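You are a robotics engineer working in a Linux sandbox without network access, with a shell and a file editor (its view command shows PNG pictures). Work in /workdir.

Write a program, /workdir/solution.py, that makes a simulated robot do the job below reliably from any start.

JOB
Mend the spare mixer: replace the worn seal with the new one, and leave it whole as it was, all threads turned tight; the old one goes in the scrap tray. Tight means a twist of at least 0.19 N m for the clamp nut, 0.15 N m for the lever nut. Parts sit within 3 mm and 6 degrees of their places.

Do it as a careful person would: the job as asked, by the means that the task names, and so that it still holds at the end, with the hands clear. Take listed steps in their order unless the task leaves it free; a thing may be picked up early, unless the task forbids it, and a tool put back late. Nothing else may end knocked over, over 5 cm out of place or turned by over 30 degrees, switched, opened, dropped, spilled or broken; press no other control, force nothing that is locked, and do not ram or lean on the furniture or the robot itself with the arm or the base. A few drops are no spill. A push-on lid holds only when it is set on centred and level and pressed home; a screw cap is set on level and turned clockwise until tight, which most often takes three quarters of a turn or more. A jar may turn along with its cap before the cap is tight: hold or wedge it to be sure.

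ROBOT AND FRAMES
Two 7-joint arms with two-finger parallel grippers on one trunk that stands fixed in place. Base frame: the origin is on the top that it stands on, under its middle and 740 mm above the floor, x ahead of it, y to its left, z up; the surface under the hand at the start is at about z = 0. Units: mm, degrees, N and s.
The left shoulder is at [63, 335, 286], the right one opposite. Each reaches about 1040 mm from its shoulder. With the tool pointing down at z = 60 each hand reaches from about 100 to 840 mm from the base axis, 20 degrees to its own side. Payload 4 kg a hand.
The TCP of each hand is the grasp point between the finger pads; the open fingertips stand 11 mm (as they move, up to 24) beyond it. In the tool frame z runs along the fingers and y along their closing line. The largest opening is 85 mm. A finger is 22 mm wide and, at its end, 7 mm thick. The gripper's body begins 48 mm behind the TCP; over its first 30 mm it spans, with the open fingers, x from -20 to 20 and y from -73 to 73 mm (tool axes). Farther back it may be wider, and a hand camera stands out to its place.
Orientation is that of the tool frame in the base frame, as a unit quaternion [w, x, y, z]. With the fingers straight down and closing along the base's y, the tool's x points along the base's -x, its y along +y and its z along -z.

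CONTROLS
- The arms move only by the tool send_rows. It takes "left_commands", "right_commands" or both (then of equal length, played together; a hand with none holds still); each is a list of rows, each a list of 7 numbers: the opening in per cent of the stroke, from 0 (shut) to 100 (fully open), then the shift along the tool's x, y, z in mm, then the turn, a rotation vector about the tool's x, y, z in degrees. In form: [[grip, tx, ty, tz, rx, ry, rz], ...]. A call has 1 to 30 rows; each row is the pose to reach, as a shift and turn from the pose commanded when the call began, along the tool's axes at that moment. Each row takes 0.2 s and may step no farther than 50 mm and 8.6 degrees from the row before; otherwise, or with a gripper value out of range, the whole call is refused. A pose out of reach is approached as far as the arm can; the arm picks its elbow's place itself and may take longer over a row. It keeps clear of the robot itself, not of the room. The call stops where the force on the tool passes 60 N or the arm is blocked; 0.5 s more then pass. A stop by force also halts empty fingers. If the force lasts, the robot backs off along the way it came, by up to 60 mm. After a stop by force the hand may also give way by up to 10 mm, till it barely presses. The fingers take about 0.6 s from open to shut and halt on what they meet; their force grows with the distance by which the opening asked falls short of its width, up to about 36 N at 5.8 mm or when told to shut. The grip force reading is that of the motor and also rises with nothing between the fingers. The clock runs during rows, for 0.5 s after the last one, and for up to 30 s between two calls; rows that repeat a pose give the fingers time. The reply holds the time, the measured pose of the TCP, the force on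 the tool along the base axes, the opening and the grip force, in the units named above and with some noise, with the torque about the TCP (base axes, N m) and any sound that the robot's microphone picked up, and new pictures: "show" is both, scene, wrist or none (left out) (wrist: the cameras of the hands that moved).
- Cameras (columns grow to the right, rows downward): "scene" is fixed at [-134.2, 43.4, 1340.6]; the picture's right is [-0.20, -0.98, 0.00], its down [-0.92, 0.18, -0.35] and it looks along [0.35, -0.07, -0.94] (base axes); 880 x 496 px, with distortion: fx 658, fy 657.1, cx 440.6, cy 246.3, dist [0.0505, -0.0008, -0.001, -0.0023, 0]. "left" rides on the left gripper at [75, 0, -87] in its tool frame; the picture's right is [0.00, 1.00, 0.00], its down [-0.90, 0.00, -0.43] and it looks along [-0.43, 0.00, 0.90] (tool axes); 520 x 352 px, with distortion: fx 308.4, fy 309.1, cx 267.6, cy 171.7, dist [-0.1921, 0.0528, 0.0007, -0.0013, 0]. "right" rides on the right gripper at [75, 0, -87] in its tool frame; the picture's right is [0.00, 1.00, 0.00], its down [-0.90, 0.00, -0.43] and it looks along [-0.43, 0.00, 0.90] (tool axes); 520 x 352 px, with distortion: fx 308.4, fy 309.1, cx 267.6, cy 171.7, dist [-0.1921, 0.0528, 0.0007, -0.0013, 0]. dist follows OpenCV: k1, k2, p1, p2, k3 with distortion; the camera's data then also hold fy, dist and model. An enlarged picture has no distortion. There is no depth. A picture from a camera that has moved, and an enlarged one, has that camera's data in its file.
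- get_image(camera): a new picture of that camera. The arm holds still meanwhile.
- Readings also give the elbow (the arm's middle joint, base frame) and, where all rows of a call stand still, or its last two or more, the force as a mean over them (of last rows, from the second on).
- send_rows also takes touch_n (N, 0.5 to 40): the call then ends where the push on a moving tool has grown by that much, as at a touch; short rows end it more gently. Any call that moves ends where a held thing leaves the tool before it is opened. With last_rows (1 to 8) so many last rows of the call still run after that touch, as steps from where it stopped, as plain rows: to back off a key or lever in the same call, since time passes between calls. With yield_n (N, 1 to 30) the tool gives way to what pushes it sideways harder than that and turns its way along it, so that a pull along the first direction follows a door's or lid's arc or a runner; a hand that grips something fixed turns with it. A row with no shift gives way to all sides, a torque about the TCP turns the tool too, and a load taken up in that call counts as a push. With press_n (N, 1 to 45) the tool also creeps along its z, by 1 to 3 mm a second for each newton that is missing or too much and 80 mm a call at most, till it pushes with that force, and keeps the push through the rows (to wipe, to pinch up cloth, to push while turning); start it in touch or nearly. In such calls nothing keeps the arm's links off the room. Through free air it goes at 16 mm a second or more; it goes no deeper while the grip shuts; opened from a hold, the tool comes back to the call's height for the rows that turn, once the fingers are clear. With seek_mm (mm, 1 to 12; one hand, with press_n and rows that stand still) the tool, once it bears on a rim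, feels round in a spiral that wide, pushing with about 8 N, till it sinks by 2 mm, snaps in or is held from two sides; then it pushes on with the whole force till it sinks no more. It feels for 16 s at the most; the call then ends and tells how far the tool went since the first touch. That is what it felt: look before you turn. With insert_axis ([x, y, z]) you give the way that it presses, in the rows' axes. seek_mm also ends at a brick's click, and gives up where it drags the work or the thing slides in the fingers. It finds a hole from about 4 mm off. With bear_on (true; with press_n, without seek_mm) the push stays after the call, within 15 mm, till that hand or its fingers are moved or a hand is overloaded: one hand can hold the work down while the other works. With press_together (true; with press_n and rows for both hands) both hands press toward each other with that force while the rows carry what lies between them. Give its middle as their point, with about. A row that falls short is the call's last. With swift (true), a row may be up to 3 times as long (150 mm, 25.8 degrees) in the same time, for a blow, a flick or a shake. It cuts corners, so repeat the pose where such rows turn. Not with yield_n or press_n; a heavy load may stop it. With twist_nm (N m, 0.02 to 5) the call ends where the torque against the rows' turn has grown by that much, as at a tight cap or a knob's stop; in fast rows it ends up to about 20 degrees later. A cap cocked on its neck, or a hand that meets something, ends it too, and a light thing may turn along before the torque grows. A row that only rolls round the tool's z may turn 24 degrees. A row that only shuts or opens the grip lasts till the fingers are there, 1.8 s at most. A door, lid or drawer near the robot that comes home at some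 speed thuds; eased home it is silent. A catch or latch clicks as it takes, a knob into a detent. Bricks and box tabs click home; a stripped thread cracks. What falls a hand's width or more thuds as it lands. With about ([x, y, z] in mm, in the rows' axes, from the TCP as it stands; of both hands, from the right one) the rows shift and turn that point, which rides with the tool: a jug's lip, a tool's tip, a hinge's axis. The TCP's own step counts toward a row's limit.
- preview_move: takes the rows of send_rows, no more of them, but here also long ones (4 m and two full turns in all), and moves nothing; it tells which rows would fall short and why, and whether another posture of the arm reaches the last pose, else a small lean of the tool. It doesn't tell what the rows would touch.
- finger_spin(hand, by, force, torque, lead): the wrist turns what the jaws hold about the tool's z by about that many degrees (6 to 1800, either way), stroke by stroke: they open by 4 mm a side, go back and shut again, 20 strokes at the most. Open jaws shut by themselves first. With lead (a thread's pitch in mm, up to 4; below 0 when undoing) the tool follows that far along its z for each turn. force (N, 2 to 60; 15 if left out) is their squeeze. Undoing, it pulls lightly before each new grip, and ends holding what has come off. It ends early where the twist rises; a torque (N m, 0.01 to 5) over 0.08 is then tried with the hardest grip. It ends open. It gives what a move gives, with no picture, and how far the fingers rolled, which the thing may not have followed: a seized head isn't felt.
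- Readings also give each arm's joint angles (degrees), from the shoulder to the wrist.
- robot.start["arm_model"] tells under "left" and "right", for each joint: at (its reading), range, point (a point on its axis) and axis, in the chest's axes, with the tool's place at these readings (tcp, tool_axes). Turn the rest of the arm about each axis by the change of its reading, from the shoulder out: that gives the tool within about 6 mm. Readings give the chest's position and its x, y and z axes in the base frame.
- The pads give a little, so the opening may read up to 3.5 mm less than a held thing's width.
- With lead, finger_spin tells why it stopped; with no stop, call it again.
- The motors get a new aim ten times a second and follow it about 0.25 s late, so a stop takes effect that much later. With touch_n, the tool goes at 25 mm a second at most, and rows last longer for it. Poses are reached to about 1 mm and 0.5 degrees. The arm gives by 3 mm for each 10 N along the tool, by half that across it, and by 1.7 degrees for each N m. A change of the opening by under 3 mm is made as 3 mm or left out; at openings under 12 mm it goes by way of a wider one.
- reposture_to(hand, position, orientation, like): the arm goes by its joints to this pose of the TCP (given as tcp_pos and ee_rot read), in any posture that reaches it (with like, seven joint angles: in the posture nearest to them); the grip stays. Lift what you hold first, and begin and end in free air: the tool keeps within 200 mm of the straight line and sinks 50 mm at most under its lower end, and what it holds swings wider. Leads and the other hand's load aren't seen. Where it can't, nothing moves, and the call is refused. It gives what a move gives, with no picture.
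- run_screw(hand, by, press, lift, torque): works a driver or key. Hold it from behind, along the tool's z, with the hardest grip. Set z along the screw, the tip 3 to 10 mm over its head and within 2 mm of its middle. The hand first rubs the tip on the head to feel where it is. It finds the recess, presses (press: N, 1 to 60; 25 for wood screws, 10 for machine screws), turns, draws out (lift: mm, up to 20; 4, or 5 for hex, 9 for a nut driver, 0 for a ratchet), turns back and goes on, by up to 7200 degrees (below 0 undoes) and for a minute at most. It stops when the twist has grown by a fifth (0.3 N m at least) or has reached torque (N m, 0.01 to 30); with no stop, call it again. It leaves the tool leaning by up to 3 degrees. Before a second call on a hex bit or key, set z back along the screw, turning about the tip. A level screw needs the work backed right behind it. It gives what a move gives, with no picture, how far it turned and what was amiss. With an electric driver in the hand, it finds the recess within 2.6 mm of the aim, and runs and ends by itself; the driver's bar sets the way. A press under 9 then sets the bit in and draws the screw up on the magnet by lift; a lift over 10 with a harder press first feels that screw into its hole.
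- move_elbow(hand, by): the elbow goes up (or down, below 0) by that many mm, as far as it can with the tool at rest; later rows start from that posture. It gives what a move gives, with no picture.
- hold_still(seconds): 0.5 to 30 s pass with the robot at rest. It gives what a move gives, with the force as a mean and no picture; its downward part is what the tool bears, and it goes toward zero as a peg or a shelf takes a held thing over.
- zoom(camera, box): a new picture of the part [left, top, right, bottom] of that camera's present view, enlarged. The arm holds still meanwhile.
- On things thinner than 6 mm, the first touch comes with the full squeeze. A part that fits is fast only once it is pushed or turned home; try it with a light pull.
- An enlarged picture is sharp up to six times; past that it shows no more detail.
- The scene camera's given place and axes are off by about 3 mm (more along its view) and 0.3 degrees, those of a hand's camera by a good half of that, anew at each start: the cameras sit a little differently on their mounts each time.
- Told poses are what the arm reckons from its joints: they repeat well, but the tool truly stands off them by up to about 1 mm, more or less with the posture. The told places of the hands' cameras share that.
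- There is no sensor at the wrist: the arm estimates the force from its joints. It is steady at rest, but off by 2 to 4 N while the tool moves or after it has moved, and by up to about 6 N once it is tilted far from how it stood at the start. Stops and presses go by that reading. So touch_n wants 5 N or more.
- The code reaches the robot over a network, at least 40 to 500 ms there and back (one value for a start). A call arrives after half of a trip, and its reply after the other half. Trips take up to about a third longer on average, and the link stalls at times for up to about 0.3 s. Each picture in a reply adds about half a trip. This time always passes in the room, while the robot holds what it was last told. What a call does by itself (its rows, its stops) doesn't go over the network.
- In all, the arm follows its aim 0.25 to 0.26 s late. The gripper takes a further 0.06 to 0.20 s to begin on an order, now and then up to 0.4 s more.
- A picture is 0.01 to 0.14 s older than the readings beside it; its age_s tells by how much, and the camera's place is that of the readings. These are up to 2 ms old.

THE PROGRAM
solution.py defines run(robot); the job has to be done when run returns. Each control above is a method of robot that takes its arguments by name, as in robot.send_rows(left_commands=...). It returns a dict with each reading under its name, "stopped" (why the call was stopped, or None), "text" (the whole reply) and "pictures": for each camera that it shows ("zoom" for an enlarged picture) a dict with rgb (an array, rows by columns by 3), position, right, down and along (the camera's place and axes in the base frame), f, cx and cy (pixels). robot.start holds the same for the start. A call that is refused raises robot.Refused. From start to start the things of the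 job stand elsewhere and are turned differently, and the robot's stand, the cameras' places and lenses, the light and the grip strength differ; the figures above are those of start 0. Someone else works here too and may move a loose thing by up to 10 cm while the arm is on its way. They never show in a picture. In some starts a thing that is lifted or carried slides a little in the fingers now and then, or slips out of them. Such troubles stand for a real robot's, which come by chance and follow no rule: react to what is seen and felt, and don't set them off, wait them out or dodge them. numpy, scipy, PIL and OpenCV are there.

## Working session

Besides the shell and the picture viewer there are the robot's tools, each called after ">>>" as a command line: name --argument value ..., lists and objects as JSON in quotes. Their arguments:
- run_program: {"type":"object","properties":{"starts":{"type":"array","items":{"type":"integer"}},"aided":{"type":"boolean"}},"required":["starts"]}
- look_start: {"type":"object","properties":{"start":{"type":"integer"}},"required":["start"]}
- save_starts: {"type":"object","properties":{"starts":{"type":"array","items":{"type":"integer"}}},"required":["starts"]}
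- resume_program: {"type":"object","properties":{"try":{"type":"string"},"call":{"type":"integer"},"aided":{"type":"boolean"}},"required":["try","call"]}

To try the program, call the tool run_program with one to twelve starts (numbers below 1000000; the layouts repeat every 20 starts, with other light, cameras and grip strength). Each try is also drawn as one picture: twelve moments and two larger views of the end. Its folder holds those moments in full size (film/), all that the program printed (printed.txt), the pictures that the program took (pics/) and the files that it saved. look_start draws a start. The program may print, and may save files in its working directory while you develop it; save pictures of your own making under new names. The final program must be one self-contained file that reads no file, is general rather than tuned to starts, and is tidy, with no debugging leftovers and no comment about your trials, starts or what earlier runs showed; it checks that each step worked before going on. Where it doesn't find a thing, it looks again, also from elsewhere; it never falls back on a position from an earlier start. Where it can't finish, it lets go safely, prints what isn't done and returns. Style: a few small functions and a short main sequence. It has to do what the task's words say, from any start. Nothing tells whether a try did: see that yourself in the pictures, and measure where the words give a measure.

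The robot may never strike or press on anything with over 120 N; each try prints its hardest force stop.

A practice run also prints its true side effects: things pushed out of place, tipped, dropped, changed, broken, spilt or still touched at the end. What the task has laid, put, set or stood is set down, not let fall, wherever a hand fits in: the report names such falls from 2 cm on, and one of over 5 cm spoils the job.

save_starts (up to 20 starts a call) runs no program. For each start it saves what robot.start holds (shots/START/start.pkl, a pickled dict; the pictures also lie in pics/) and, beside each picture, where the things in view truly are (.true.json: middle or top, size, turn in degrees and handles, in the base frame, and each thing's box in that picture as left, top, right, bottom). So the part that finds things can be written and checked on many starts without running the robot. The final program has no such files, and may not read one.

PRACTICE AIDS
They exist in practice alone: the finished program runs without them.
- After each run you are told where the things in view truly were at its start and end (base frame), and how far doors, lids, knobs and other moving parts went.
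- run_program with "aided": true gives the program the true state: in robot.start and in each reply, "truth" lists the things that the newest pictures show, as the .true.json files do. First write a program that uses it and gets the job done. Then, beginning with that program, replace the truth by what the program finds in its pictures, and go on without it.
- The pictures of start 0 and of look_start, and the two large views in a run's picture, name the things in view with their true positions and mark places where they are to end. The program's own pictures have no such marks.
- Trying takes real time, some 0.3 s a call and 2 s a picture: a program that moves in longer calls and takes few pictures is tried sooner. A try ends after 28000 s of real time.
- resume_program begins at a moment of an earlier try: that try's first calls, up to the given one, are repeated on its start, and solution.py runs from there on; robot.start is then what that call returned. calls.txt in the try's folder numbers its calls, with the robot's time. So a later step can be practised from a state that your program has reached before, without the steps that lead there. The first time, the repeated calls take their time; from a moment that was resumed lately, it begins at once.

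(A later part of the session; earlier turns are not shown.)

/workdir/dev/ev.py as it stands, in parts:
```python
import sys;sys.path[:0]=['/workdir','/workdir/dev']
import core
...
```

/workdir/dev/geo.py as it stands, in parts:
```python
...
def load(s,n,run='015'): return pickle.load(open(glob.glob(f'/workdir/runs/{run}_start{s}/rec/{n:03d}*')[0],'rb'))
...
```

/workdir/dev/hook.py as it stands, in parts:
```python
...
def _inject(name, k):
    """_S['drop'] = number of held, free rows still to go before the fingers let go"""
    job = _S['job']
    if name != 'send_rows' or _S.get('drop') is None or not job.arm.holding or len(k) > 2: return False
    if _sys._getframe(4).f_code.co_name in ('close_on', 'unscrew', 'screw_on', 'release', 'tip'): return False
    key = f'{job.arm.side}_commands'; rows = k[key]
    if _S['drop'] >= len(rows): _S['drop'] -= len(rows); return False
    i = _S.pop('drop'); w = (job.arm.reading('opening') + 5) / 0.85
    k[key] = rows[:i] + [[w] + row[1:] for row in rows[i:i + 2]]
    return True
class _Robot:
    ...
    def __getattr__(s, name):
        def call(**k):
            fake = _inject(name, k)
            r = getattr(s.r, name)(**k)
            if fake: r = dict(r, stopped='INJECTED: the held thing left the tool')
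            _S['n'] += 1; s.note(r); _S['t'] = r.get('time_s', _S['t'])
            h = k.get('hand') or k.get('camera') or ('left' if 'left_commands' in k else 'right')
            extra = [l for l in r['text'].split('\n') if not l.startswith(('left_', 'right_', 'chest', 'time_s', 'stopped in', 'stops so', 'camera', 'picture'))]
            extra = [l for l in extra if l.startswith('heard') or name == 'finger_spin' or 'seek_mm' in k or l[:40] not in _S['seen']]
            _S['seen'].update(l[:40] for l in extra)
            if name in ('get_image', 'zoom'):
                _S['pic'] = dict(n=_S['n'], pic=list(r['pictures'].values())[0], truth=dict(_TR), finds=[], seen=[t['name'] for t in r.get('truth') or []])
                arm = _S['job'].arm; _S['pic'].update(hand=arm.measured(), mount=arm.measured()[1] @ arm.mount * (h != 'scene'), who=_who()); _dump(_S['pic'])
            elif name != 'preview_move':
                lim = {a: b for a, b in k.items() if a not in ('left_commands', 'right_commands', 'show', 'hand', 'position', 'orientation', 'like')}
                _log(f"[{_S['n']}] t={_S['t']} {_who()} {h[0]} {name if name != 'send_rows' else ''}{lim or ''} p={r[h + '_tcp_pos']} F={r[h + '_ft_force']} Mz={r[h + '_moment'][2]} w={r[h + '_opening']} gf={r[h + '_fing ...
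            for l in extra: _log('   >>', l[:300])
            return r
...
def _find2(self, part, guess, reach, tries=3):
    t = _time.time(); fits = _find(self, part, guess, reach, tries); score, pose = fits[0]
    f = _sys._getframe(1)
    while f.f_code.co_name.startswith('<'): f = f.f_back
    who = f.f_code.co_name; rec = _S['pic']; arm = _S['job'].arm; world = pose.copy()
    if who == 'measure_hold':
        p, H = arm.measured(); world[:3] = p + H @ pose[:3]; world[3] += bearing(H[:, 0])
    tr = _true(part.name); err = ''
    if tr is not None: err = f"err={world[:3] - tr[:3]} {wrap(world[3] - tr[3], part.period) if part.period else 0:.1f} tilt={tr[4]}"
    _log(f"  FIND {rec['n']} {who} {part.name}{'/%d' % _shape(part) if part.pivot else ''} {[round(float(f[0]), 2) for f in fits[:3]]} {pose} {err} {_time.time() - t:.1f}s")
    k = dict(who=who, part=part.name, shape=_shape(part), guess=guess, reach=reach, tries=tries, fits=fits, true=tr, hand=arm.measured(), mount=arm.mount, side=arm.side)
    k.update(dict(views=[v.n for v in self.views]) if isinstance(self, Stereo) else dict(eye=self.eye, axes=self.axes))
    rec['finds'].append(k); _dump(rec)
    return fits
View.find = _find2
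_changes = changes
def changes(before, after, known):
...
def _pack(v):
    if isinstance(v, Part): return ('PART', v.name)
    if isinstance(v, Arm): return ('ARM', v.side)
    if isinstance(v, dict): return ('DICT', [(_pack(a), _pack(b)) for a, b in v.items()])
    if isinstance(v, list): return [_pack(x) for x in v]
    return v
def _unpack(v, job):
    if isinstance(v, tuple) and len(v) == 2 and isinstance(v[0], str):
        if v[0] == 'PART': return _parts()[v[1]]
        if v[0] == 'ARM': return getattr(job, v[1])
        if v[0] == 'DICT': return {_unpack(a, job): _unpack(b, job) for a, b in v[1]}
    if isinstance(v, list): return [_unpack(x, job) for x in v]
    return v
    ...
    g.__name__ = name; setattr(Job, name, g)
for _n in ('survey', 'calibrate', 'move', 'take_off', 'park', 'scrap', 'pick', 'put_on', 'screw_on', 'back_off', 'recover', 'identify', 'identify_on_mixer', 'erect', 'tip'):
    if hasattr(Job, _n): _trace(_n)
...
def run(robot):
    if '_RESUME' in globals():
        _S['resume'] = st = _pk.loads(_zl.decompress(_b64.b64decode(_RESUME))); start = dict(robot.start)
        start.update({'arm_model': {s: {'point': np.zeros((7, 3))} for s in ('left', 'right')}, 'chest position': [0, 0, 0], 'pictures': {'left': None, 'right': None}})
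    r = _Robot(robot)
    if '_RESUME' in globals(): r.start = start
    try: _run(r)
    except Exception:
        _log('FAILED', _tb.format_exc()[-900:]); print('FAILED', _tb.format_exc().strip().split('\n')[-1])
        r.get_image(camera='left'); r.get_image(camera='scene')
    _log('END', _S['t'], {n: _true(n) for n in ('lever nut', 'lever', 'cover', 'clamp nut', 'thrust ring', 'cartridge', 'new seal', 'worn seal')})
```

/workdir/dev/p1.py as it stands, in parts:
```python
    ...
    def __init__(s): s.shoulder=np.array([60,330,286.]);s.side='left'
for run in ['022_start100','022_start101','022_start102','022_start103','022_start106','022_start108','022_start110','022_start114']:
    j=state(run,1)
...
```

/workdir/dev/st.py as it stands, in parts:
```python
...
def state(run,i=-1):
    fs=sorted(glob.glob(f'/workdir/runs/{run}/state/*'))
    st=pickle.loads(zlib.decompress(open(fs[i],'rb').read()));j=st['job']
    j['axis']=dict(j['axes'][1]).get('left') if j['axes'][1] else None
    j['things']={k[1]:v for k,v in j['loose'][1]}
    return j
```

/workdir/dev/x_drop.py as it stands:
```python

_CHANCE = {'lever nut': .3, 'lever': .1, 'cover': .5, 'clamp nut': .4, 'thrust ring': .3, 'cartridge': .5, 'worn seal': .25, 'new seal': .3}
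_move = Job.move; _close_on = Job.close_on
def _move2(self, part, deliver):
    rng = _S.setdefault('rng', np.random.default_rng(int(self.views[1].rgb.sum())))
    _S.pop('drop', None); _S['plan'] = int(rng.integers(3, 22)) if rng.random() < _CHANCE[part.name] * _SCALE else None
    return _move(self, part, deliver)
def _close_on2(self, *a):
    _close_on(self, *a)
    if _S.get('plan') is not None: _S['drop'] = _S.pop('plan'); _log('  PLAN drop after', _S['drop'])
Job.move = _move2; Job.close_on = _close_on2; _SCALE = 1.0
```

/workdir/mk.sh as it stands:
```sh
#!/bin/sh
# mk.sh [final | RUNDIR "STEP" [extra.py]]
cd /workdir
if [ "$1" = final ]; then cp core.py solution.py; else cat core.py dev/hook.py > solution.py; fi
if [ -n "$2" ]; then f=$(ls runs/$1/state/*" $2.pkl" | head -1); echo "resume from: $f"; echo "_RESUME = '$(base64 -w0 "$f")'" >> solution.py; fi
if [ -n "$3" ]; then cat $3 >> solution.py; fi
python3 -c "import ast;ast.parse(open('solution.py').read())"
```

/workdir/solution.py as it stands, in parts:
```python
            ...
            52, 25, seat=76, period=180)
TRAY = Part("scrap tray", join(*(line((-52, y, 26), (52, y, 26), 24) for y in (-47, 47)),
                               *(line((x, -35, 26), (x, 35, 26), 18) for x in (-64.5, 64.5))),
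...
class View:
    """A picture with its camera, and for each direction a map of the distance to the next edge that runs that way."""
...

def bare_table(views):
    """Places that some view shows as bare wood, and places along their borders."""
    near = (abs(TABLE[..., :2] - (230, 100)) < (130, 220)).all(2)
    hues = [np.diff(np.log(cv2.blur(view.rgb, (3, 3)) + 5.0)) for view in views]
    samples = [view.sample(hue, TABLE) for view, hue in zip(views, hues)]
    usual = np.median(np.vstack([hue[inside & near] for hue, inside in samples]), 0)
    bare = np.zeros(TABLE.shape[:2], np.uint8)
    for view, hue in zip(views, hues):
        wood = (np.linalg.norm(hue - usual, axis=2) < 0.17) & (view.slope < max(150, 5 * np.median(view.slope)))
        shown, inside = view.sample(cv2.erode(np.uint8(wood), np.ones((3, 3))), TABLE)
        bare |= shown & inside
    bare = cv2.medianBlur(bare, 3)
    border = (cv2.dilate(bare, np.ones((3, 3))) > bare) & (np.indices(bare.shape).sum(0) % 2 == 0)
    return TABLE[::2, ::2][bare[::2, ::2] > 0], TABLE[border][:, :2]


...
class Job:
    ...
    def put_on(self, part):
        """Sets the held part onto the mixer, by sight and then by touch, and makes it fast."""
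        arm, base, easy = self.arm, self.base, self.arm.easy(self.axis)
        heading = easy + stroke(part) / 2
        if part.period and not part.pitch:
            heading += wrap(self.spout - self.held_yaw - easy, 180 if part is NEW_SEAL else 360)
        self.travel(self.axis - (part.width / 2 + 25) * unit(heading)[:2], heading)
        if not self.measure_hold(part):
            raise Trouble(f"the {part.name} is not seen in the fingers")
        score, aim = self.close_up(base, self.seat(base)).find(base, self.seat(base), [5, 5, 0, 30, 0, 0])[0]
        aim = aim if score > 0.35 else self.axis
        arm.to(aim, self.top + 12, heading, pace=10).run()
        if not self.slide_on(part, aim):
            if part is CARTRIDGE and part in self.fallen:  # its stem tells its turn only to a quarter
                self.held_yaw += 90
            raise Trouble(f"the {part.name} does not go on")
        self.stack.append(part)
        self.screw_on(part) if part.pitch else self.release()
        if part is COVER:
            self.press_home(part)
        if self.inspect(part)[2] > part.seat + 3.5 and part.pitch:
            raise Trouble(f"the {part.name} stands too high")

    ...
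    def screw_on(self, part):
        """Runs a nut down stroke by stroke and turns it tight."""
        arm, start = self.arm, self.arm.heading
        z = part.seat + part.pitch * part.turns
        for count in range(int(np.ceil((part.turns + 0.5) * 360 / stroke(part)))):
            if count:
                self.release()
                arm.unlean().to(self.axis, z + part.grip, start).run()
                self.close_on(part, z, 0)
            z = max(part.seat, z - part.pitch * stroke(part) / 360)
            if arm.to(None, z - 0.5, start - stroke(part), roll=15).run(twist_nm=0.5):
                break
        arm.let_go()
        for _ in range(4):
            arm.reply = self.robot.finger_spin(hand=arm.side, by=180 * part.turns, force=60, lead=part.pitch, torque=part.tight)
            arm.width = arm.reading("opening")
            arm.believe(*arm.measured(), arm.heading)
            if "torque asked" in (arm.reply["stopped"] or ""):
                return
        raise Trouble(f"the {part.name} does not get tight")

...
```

```bash
cd /workdir && python3 - <<'E'
s=open('dev/hook.py').read()
s=s.replace("    if isinstance(v, Arm): return ('ARM', v.side)\n","    if isinstance(v, Arm): return ('ARM', v.side)\n    if isinstance(v, View): return ('VIEW', dict(rgb=v.rgb, lens=v.lens, axes=v.axes, eye=v.eye, n=v.n, slope=np.zeros(v.slope.shape, bool)))\n")
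s=s.replace("        if v[0] == 'ARM':","        if v[0] == 'VIEW':\n            view = View.__new__(View); vars(view).update(v[1]); return view\n        if v[0] == 'ARM':")
open('dev/hook.py','w').write(s)
E
./mk.sh "" "" dev/x_drop.py
cat > dev/mock.py <<'E'
"""smoke test: ideal robot, vision stubbed. python3 mock.py [seed]"""
import sys,os,pickle,runpy,glob,numpy as np
from scipy.spatial.transform import Rotation as R
os.makedirs('/tmp/mock',exist_ok=True);os.chdir('/tmp/mock');os.system('rm -rf log.txt rec state')
G=runpy.run_path('/workdir/solution.py');G=G['run'].__globals__
rng=np.random.default_rng(int(sys.argv[1]) if len(sys.argv)>1 else 0)
start=pickle.load(open(sorted(glob.glob('/workdir/shots/0/start.pkl'))[0],'rb'))
def frames():
    f=sys._getframe()
    while f: yield f; f=f.f_back
def ctx(name): return next((f for f in frames() if f.f_code.co_name==name),None)
class Refused(Exception): pass
class Robot:
    Refused=Refused
    def __init__(s):
        s.start=start;s.w={'left':85,'right':85};s.t=0
        s.p={h:np.array(start[h+'_tcp_pos'],float) for h in s.w};s.R={h:R.from_quat(np.roll(start[h+'_ee_rot'],-1)) for h in s.w}
    def reply(s,stopped=None,text='',**k):
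        r=dict(stopped=stopped,text=text,time_s=round(s.t,1),**k)
        for h in s.w: r.update({h+'_tcp_pos':s.p[h].round(1).tolist(),h+'_ee_rot':np.roll(s.R[h].as_quat(),1).tolist(),h+'_opening':s.w[h],h+'_ft_force':[0,0,0],h+'_moment':[0,0,0],h+'_finger_force':0,h+'_joint angles':[0,20,0,0,0,0,0]})
        return r
    def send_rows(s,left_commands=None,right_commands=None,show=None,**k):
        h='left' if left_commands else 'right';rows=np.array(left_commands or right_commands,float);assert 1<=len(rows)<=30
        last=np.zeros(7)
        for row in rows:
            d=np.linalg.norm(row[1:4]-last[1:4]);a=np.degrees((R.from_rotvec(row[4:],degrees=True)*R.from_rotvec(last[4:],degrees=True).inv()).magnitude())
            assert 0<=row[0]<=100.001 and d<=50 and (a<=8.6 or a<=24 and abs(row[4:6]-last[4:6]).max()<1e-6),(row,last);last=row
        s.p[h]=s.p[h]+s.R[h].apply(last[1:4]);s.R[h]=s.R[h]*R.from_rotvec(last[4:],degrees=True);s.t+=0.2*len(rows)+0.6
        f=ctx('close_on');s.w[h]=last[0]*0.85 or (f.f_locals['part'].width-1 if f else s.w[h])
        return s.reply(text='heard: snap' if ctx('press_home') else '')
    def reposture_to(s,hand,position,orientation,like):
        s.p[hand]=np.array(position);s.R[hand]=R.from_quat(np.roll(orientation,-1));s.t+=5;return s.reply()
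    def finger_spin(s,**k): return s.reply('torque asked')
    def get_image(s,camera): return s.reply(pictures={camera:start['pictures'][camera]})
    def zoom(s,camera,box): return s.reply(pictures={'zoom':start['pictures'][camera]})
def find(self,part,guess,reach,tries=3):
    pose=np.array(guess,float);sc=0.8
    if ctx('survey') and reach[0]>100: pose[:2]={'mixer':(279,-120),'new seal':(215,46),'scrap tray':(349,111)}[part.name]
    if ctx('survey') and part.name=='lever': pose[3]=180
    if ctx('identify'): sc=rng.uniform(0.3,0.9)*(0.5 if part.pivot and not ctx('search') else 1);pose[3]=rng.uniform(-180,180)
    if ctx('identify_on_mixer'): sc=rng.uniform(0.5,0.9);pose[4:]=rng.uniform(-1,1,2)*reach[4]
    if ctx('measure_hold') and reach[5]: pose[4:]=rng.normal(0,[0.2,2])
    return [(sc,pose)]
G['_find' if '_find' in G else 'x']=find
if '_find' not in G or G['_find'] is not find or 'x' in G: G['View'].find=find
G['_changes' if '_changes' in G else 'changes']=lambda *a:[np.array([rng.uniform(150,400),rng.uniform(-100,300),0])][:rng.integers(0,4)]
sys.path[:0]=['/workdir/dev'];from st import state
j=state('022_start100',1);G['bare_table']=lambda v:(j['bare'],np.array(j['clutter']))
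if '_SCALE' in G: G['_S']['rng']=rng
G['run'](Robot())
E
ls shots | head -3; cd dev; for s in 0 1 2 3; do timeout 500 python3 mock.py $s 2>&1 | tail -12 | cut -c1-150; grep -c "== tip" /tmp/mock/log.txt;  grep -A14 "^FAILED" /tmp/mock/log.txt | cut -c1-160; done
```

```text
0
1
10
lever: it slipped out of the fingers
cover: it slipped out of the fingers
clamp nut: it slipped out of the fingers
worn seal: it slipped out of the fingers
FAILED AssertionError: (array([  0. ,  -5.5,  -0.5,  -6.5,   0. ,   0. , 180. ]), array([  0. ,  -5.5,  -0.1,  -6.2,   7.7,   0.7, 172.6]))
1
FAILED nm=0.5):
       ~~~~~~~~~~~~~~~~~~~~~~~~~~~~~~~~~~~~~~~~~~~~~~~~~~~~~~~~^^^^^^^^^^^^^^
  File "/workdir/solution.py", line 446, in run
    stopped = self.send(rows, **limits)
  File "/workdir/solution.py", line 424, in send
    self.reply = self.robot.send_rows(**{f"{self.side}_commands": rows}, show="none", **how)
                 ~~~~~~~~~~~~~~~~~~~~^^^^^^^^^^^^^^^^^^^^^^^^^^^^^^^^^^^^^^^^^^^^^^^^^^^^^^^
  File "/workdir/solution.py", line 1061, in call
    r = getattr(s.r, name)(**k)
  File "/workdir/dev/mock.py", line 27, in send_rows
    assert 0<=row[0]<=100.001 and d<=50 and (a<=8.6 or a<=24 and abs(row[4:6]-last[4:6]).max()<1e-6),(row,last);last=row
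           ^^^^^^^^^^^^^^^^^^^^^^^^^^^^^^^^^^^^^^^^^^^^^^^^^^^^^^^^^^^^^^^^^^^^^^^^^^^^^^^^^^^^^^^^^
AssertionError: (array([  0. ,  -5.5,  -0.5,  -6.5,   0. ,   0. , 180. ]), array([  0. ,  -5.5,  -0.1,  -6.2,   7.7,   0.7, 172.6]))

SAY FAILED AssertionError: (array([  0. ,  -5.5,  -0.5,  -6.5,   0. ,   0. , 180. ]), array([  0. ,  -5.5,  -0.1,  -6.2,   7.7,   0.7, 172.6]))
clamp nut: it slipped out of the fingers
thrust ring: it slipped out of the fingers
cover: it slipped out of the fingers
0
lever nut: it slipped out of the fingers
clamp nut: it slipped out of the fingers
thrust ring: it slipped out of the fingers
worn seal: it slipped out of the fingers
new seal: it slipped out of the fingers
cartridge: it slipped out of the fingers
clamp nut: it slipped out of the fingers
cover: it slipped out of the fingers
FAILED AssertionError: (array([  0. ,   4.1,  -0. ,  -4.9,   0. ,   0. , 181.8]), array([  0. ,   4. ,  -0.3,  -4.7, -12.6,   0.3, 174.1]))
1
FAILED nm=0.5):
       ~~~~~~~~~~~~~~~~~~~~~~~~~~~~~~~~~~~~~~~~~~~~~~~~~~~~~~~~^^^^^^^^^^^^^^
  File "/workdir/solution.py", line 446, in run
    stopped = self.send(rows, **limits)
  File "/workdir/solution.py", line 424, in send
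    self.reply = self.robot.send_rows(**{f"{self.side}_commands": rows}, show="none", **how)
                 ~~~~~~~~~~~~~~~~~~~~^^^^^^^^^^^^^^^^^^^^^^^^^^^^^^^^^^^^^^^^^^^^^^^^^^^^^^^
  File "/workdir/solution.py", line 1061, in call
    r = getattr(s.r, name)(**k)
  File "/workdir/dev/mock.py", line 27, in send_rows
    assert 0<=row[0]<=100.001 and d<=50 and (a<=8.6 or a<=24 and abs(row[4:6]-last[4:6]).max()<1e-6),(row,last);last=row
           ^^^^^^^^^^^^^^^^^^^^^^^^^^^^^^^^^^^^^^^^^^^^^^^^^^^^^^^^^^^^^^^^^^^^^^^^^^^^^^^^^^^^^^^^^
AssertionError: (array([  0. ,   4.1,  -0. ,  -4.9,   0. ,   0. , 181.8]), array([  0. ,   4. ,  -0.3,  -4.7, -12.6,   0.3, 174.1]))

SAY FAILED AssertionError: (array([  0. ,   4.1,  -0. ,  -4.9,   0. ,   0. , 181.8]), array([  0. ,   4. ,  -0.3,  -4.7, -12.6,   0.3, 174.1]))
lever nut: it slipped out of the fingers
cover: it slipped out of the fingers
2
```

```bash
cd /workdir; wc core.py; sed -n 1,380p core.py
```

```text
 1018  6461 51450 core.py
"""Mends the mixer tap: strips it down to the worn seal, scraps that, fits the new one and rebuilds the tap.

Units are mm, degrees and N, in the base frame. A pose is (x, y, z of the foot, yaw, lean about x, lean about y).
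A hand's heading is the direction in which its camera stands out.
"""
import copy
from dataclasses import dataclass, replace

import cv2
import numpy as np
from scipy.spatial.distance import cdist
from scipy.spatial.transform import Rotation

RNG = np.random.default_rng(0)
FLIP = np.diag([1.0, -1.0, -1.0])  # between the tool's axes and the hand's, whose z points up
UP = np.array([0.0, 0.0, 1.0])
OPEN = 85
LEANS = (-60, 30)  # between these the hand swings to stand a fallen part up
TABLE = np.stack(np.meshgrid(np.arange(0, 800, 5.0), np.arange(-500, 700, 5.0), [0.0], indexing="ij"), -1)[:, :, 0]


class Trouble(Exception):
    """A step did not work."""


# ---------------------------------------------------------------- geometry

def wrap(angle, period=360):
    return (angle + period / 2) % period - period / 2


def unit(angle):
    return np.array([np.cos(np.radians(angle)), np.sin(np.radians(angle)), 0.0])


def bearing(vector):
    return np.degrees(np.arctan2(vector[1], vector[0]))


def apart(a, b):
    return np.hypot(a[0] - b[0], a[1] - b[1])


def turn(vector):
    return Rotation.from_rotvec(vector, degrees=True).as_matrix()


def axes_of(poses):
    return Rotation.from_euler("zxy", poses[..., 3:], degrees=True).as_matrix()


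def fingertips(width):
    """How far the fingertips stand beyond the TCP at an opening."""
    return 57.15 * np.sqrt(1 - (width / 114.3 - 0.089) ** 2) - 32.6


# ---------------------------------------------------------------- the parts
# An outline holds points on a part's edges, the way each edge runs, the side from which it can be seen,
# and, for the contour of a round wall, the wall's radius along its axis.

def ring(radius, z, x=0, y=0, side=0, face=0):
    out = np.array([unit(a) for a in np.linspace(0, 360, int(18 + 2.5 * radius), endpoint=False)])
    return np.array([radius * out + [x, y, z], 0.2 * np.cross(out, UP), side * out + face * UP, 0 * out])


def line(a, b, count, side=(0, 0, 0), radius=0):
    run = np.subtract(b, a)
    points, way = a + np.outer((np.arange(count) + 0.5) / count, run), run / np.linalg.norm(run)
    return np.array(np.broadcast_arrays(points, 0.2 * way, side, radius * way))


def join(*pieces):
    return np.concatenate(pieces, axis=1)


def polygon(sides, across, z, count):
    corners = [across / 2 / np.cos(np.pi / sides) * unit(90 + (k + 0.5) * 360 / sides) + z * UP
               for k in range(sides + 1)]
    return join(*(line(a, b, count) for a, b in zip(corners, corners[1:])))


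def wall(radius, low, high):
    return join(*(line(low * UP, high * UP, int(6 + 0.6 * (high - low)), radius=r) for r in (radius, -radius)))


def drum(radius, low, high):
    return join(wall(radius, low, high), ring(radius, low, side=1, face=-1), ring(radius, high, side=1, face=1))


def hex_bar(across, low, high):
    """The half of a hexagonal bar that shows when it lies on a flat."""
    corners = [across / 3 ** 0.5 * unit(a) for a in (90, 150, 210, 270)]
    return join(*(line(a + low * UP, a + high * UP, 24) for a in corners),
                *(line(a + z * UP, b + z * UP, 10) for a, b in zip(corners, corners[1:]) for z in (low, high)))


def is_blue(r, g, b):
    return (b > 1.15 * r + 5) & (b > g)


def is_red(r, g, b):
    return (r > 2.2 * g) & (r > 2.2 * b) & (r > 40)


def is_pale(r, g, b):
    return g > 85


def is_dark(r, g, b):
    return g < 90


@dataclass(eq=False)
class Part:
    name: str
    outline: np.ndarray
    width: float
    height: float
    tips: float = 0      # height of the fingertips over its foot when it is gripped
    seat: float = 0      # height of its foot on the mixer
    period: float = 0    # the turn after which it looks the same; 0 for a round part
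    flats: float = 0     # the turn between two ways to grip it; 0 for any way
    pitch: float = 0
    turns: float = 0
    tight: float = 0     # the twist, in N m, to which a nut is turned
    tint: object = None  # a test for the colour of its middle
    pivot: tuple = ()    # of a fallen part: the height of the point to hold it by, before and after a quarter turn

    @property
    def grip(self):
        """Height of the TCP over its foot when it is gripped."""
        return self.tips + fingertips(self.width)


SEAL = join(ring(17.2, 7), ring(17.2, 0, side=1), ring(4, 7, x=8), ring(4, 7, x=-8),
            ring(2.6, 7, y=10.9), ring(2.6, 7, y=-10.9))
STEM = Part("stem", join(polygon(4, 8.8, 72, 8), *(line(6.2 * unit(a) + 55 * UP, 6.2 * unit(a) + 71 * UP, 8, unit(a))
                                                   for a in (45, 135, 225, 315))), 9, 55, period=90)
LEVER_NUT = Part("lever nut", join(ring(11.9, 14.2), ring(11.9, 14.2), ring(12, 0.7, side=1)),
                 25, 15, tips=1.5, seat=167, pitch=1, turns=6.1, tight=0.22, tint=is_pale)
LEVER = Part("lever", join(ring(21, 19, side=-1), ring(21, 19, side=-1), ring(21, -0.5, side=1), polygon(4, 9.4, 20, 10),
                           *(line((24, y, 17), (80, y, 26), 20) for y in (-9.5, 9.5))),
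             42, 20, tips=3, seat=147, period=360, flats=180)
COVER = Part("cover", join(ring(27.3, 70), ring(11.7, 70), ring(27.5, 0, side=1)), 55, 70, tips=40, seat=76)
CLAMP_NUT = Part("clamp nut", join(polygon(6, 43.2, 63.5, 12), ring(11.2, 63.5), ring(22, 0.3, side=1)),
                 44, 64, tips=36, seat=78.5, period=60, flats=60, pitch=1.5, turns=3, tight=0.3)
RING = Part("thrust ring", join(ring(17.5, 8), ring(12.3, 8), ring(17.5, 0, side=1)), 35, 8, tips=2.5, seat=129)
CARTRIDGE = Part("cartridge", join(ring(17.3, 35.3), ring(17.5, 8.3, side=1), ring(17.5, 0.2, side=1),
                                   ring(9.3, 54.3), STEM.outline), 35, 83, tips=15, seat=93, period=90)
WORN_SEAL = Part("worn seal", SEAL, 35, 7, tips=1, seat=86, period=180)
NEW_SEAL = Part("new seal", SEAL, 35, 7, tips=1, seat=86, period=180, tint=is_blue)
BOSS = Part("seal's seat", join(ring(17.8, 10), ring(25.9, 0.3), ring(3.5, 10, x=8), ring(3.5, 10, x=-8)),
            52, 25, seat=76, period=180)
TRAY = Part("scrap tray", join(*(line((-52, y, 26), (52, y, 26), 24) for y in (-47, 47)),
                               *(line((x, -35, 26), (x, 35, 26), 18) for x in (-64.5, 64.5))),
            130, 4, period=180, tint=is_red)
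MIXER_TOP = Part("mixer", join(ring(11.9, 14.2), ring(11.9, 14.2), ring(21, -1, side=-1), ring(27.3, -21, side=1)),
                 55, 15, seat=167)
STAND_TOP, TRAY_FLOOR, TALLEST = 18, 4, 83


def lying(part, outline, hold, width=None):
    """A part on its side, its top end pointing along its yaw, placed by the point at `hold` from its foot."""
    radius = part.width / 2
    outline = outline @ turn([0, -90, 0])
    outline[0] += [-hold, 0, radius]
    return Part(part.name, outline, width or part.width, part.width, tips=11 - radius / 5, period=360, flats=180,
                pivot=(radius, hold))


def inverted(part, outline, hold, tint=None):
    """A part that stands on its head, with its outline as it then is."""
    radius = part.width / 2
    return Part(part.name, outline, part.width, part.height, tips=hold + 11 - 1.2 * radius, period=part.period,
                flats=part.flats, tint=tint, pivot=(hold, radius))


FALLEN = {
    LEVER_NUT: [lying(LEVER_NUT, drum(12.3, 0.3, 14.7), 12.5),
                inverted(LEVER_NUT, join(ring(12, 14.5), ring(12, 14.5), ring(3, 15), ring(12, 0.7, side=1)), 12.5, is_dark)],
    COVER: [lying(COVER, drum(27.5, 0, 70), 42),
            inverted(COVER, join(ring(27.4, 70), ring(25.5, 70), ring(11.7, 3, side=-1), ring(27.4, 0, side=1)), 42)],
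    CLAMP_NUT: [lying(CLAMP_NUT, join(wall(22, 0, 18), ring(22, 0, side=1, face=-1), hex_bar(44, 18, 63.5)), 38, 46.5),
                inverted(CLAMP_NUT, join(ring(22, 64), ring(20.2, 64), ring(11.2, 7, side=-1), polygon(6, 44, 46, 6)), 38)],
    CARTRIDGE: [lying(CARTRIDGE, join(drum(17.5, 0, 35.5), ring(17.5, 8.3, side=1), drum(10.4, 36, 54), wall(5, 54, 72)), 24)],
}


def squashed(seal, yaw, share):
    """A seal as it looks between the fingers."""
    across = unit(90 - yaw)
    return replace(seal, outline=seal.outline @ (np.eye(3) + (share - 1) * np.outer(across, across)))


def stroke(part):
    """How far the wrist turns a nut with one grip."""
    return 0 if not part.pitch else 180 if part.flats else 240


# ---------------------------------------------------------------- seeing

class View:
    """A picture with its camera, and for each direction a map of the distance to the next edge that runs that way."""
    WAYS, TRIALS = 12, 150000

    def __init__(self, picture, mount):
        self.rgb = picture["rgb"]
        self.gain = 128 / max(np.median(self.rgb[..., 1]), 20)
        self.lens = (picture["f"], picture.get("fy", picture["f"]), picture["cx"], picture["cy"],
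                     picture.get("dist", [0] * 5))
        self.axes = np.array([picture["right"], picture["down"], picture["along"]], float).T
        self.eye = np.array(picture["position"], float) + mount
        soft = cv2.GaussianBlur(np.log(self.rgb.astype(np.float32) + 70), (0, 0), 0.9) * 1000
        gx, gy = cv2.Sobel(soft, -1, 1, 0), cv2.Sobel(soft, -1, 0, 1)
        channel = np.hypot(gx, gy).argmax(2)[..., None]
        gx, gy = (np.take_along_axis(g, channel, 2)[..., 0] for g in (gx, gy))
        self.slope = np.hypot(gx, gy)
        low = max(45, 2.5 * np.median(self.slope))
        edges = cv2.Canny(gx.astype(np.int16), gy.astype(np.int16), low, 1.5 * low, L2gradient=True)
        _, label, stats, _ = cv2.connectedComponentsWithStats(edges)
        edges = (edges > 0) & (stats[label, cv2.CC_STAT_AREA] >= 12)
        way = np.degrees(np.arctan2(gx, -gy))
        sorts = (edges & (abs(wrap(way - 180 * k / self.WAYS, 180)) < 16) for k in range(self.WAYS))
        self.gaps = np.stack([cv2.distanceTransform(np.uint8(~sort), cv2.DIST_L2, 5) for sort in sorts])

    def within(self, origin, axes):
        """The same view, told in another frame."""
        other = copy.copy(self)
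        other.eye, other.axes = (self.eye - origin) @ axes, axes.T @ self.axes
        return other

    def pixels(self, points):
        fx, fy, cx, cy, (k1, k2, p1, p2, k3) = self.lens
        seen = (points - self.eye) @ self.axes
        x, y = (seen[..., i] / np.maximum(seen[..., 2], 1) for i in (0, 1))
        r2 = x * x + y * y
        if k1:
            bend = 1 + r2 * (k1 + r2 * (k2 + r2 * k3))
            x, y = (x * bend + 2 * p1 * x * y + p2 * (r2 + 2 * x * x),
                    y * bend + 2 * p2 * x * y + p1 * (r2 + 2 * y * y))
        u, v = cx + fx * x, cy + fy * y
        rows, columns = self.slope.shape
        return u, v, (u > 0) & (u < columns - 1) & (v > 0) & (v < rows - 1) & (r2 < 2)

    def sample(self, image, points):
        """The image's values where the points show, and whether they show."""
        u, v, inside = self.pixels(points)
        return image[np.rint(v * inside).astype(int), np.rint(u * inside).astype(int)], inside

    def match(self, outline, poses, slack):
        """For each pose, the share of the outline that lies within about `slack` mm of an edge."""
        points, ahead, side, bulge = outline[:, None] @ axes_of(poses).transpose(0, 2, 1)
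        points += poses[:, None, :3]
        if outline[3].any():
            across = np.cross(bulge, self.eye - points)
            points += across * (np.linalg.norm(outline[3], axis=1) / (np.linalg.norm(across, axis=2) + 1e-9))[..., None]
        u, v, inside = self.pixels(points)
        u2, v2, _ = self.pixels(points + ahead)
        way = np.rint(np.arctan2(v2 - v, u2 - u) * self.WAYS / np.pi).astype(int) % self.WAYS
        gap = self.gaps[way, np.rint(v * inside).astype(int), np.rint(u * inside).astype(int)]
        facing = np.einsum("pni,pni->pn", side, self.eye - points) >= 0
        pixel = np.linalg.norm(self.eye - poses[:, :3], axis=1)[:, None] / self.lens[0]
        hit = np.exp(-0.5 * gap ** 2 / (0.8 + (slack / pixel) ** 2))
        return (hit * inside * facing).sum(1) / np.maximum(facing.sum(1), 1)

    def refine(self, outline, pose, spread, low=-np.inf, high=np.inf):
        """Closes in on the best pose nearby, with an ever tighter cloud of trial poses."""
        cloud = np.diag(np.square(spread))
        for step in range(14):
            poses = np.clip(RNG.multivariate_normal(pose, cloud, 160), low, high)
            best = poses[np.argsort(-self.match(outline, poses, max(0.12, 0.8 * 0.7 ** step)))[:20]]
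            cloud = 0.2 * cloud + 0.8 * (best - pose).T @ (best - pose) / len(best)
            pose = best.mean(0)
        return self.match(outline, pose[None], 0.25)[0], pose

    def tinted(self, part, places):
        """Whether the part's middle would show in this picture, and in its colour."""
        colour, inside = self.sample(self.rgb, places + part.height * UP)
        return inside & part.tint(*colour.T * self.gain) if part.tint else inside

    def find(self, part, guess, reach, tries=3):
        """The best fits of a part within `reach` of a guessed pose, as (score, pose), the best first."""
        steps = np.array([2.5, 2.5, 3, min(10, 250 / np.abs(part.outline[0, :, :2]).max()), 5, 5])
        low, high = np.subtract(guess, reach), np.add(guess, reach)
        reach = np.minimum(reach, [np.inf, np.inf, np.inf, part.period / 2, 90, 90])
        ticks = [g + s * np.arange(-(r // s), r // s + 1) for g, r, s in zip(guess, reach, steps)]
        places, angles = (np.stack(np.meshgrid(*three), -1).reshape(-1, 3) for three in (ticks[:3], ticks[3:]))
        places = places[self.tinted(part, places)]
        count = len(places) * len(angles)
        trials = np.arange(count) if count < self.TRIALS else RNG.integers(count, size=self.TRIALS)
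        coarse = max(1, count / self.TRIALS) ** 0.2
        poses = np.c_[places[trials // len(angles)], angles[trials % len(angles)]]
        sparse = part.outline[:, ::4 if len(poses) > 3000 else 1]
        score = np.hstack([self.match(sparse, chunk, coarse) for chunk in np.array_split(poses, 1 + len(poses) // 2000)])
        fits = []
        while len(fits) < tries and score.any():
            pose = poses[score.argmax()]
            fits.append(self.refine(part.outline, pose, np.minimum(reach, 0.6 * coarse * steps), low, high))
            score[(abs(poses - pose) < 1.5 * steps).all(1)] = 0
        fits = [fit for fit in fits if self.tinted(part, fit[1][:3])]
        return sorted(fits, key=lambda fit: -fit[0]) or [(0, np.array(guess, float))]


class Stereo(View):
    """Several views of one place, judged together."""

    def __init__(self, views):
        self.views, self.tinted = views, views[0].tinted

    def match(self, outline, poses, slack):
        return np.mean([view.match(outline, poses, slack + 0.4) for view in self.views], 0)


def bare_table(views):
    """Places that some view shows as bare wood, and places along their borders."""
    near = (abs(TABLE[..., :2] - (230, 100)) < (130, 220)).all(2)
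    hues = [np.diff(np.log(cv2.blur(view.rgb, (3, 3)) + 5.0)) for view in views]
    samples = [view.sample(hue, TABLE) for view, hue in zip(views, hues)]
    usual = np.median(np.vstack([hue[inside & near] for hue, inside in samples]), 0)
    bare = np.zeros(TABLE.shape[:2], np.uint8)
    for view, hue in zip(views, hues):
        wood = (np.linalg.norm(hue - usual, axis=2) < 0.17) & (view.slope < max(150, 5 * np.median(view.slope)))
        shown, inside = view.sample(cv2.erode(np.uint8(wood), np.ones((3, 3))), TABLE)
        bare |= shown & inside
    bare = cv2.medianBlur(bare, 3)
    border = (cv2.dilate(bare, np.ones((3, 3))) > bare) & (np.indices(bare.shape).sum(0) % 2 == 0)
    return TABLE[::2, ::2][bare[::2, ::2] > 0], TABLE[border][:, :2]


def changes(before, after, known):
    """Where two views from one place show the table differently, known discs aside. The plainest come first."""
    (old, seen), (new, shown) = (view.sample(np.log(cv2.blur(view.rgb, (3, 3)) + 20.0), TABLE + 12 * UP)
                                 for view in (before, after))
    contrast = np.abs(new - old - np.median((new - old)[seen & shown], 0)).max(2) * seen * shown
    for x, y, radius, top in known:
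        for z in np.linspace(0, top, 8):
            scale = (after.eye[2] - 12) / (after.eye[2] - z)
            middle = after.eye[:2] + scale * ([x, y] - after.eye[:2])
            contrast[np.linalg.norm(TABLE[..., :2] - middle, axis=2) < scale * radius + 6] = 0
    patches = cv2.morphologyEx(np.uint8(contrast > 0.2), cv2.MORPH_CLOSE, np.ones((3, 3)))
    count, label = cv2.connectedComponents(cv2.morphologyEx(patches, cv2.MORPH_OPEN, np.ones((2, 2))))
    weights = sorted((contrast * (label == k) for k in range(1, count)), key=lambda weight: -weight.sum())
    return [np.average(TABLE.reshape(-1, 3), 0, weight.ravel()) for weight in weights if weight.sum() > 2]


# ---------------------------------------------------------------- moving

class Arm:
    """Steers one hand, or the part that it holds: `to` plans a stretch of the way and `run` drives what is planned."""

    def __init__(self, robot, side):
        self.robot, self.side, self.sign = robot, side, 1 if side == "left" else -1
        self.shoulder = np.add(robot.start["arm_model"][side]["point"][1], robot.start["chest position"])
        self.reply, self.width, self.snapped = robot.start, OPEN, False
        self.picture = robot.start["pictures"][side]
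        self.start = self.measured()
        self.mount = np.zeros(3)  # how far the camera sits off its told place, in the hand's axes
        self.believe(*self.start, 0)
        self.lean().let_go()

    def reading(self, name):
        return self.reply[f"{self.side}_{name}"]

    def measured(self):
        w, x, y, z = self.reading("ee_rot")
        return np.array(self.reading("tcp_pos"), float), Rotation.from_quat([x, y, z, w]).as_matrix() @ FLIP

    def believe(self, place, axes, near):
        """Takes this as the commanded pose. The heading counts on past a full turn, from `near`."""
        self.heading = near + wrap(bearing(axes[:, 0]) - near)
        lean = Rotation.from_matrix(turn(-self.heading * UP) @ axes).as_rotvec(degrees=True)
        self.path = [(self.width, place, self.heading, lean)]

    def let_go(self):
        self.offset, self.holding = np.zeros(3), False

    def hold(self, offset):
        """From now on places are those of a point of the held part, given in the hand's axes."""
        self.offset, self.holding = np.array(offset, float), True
```

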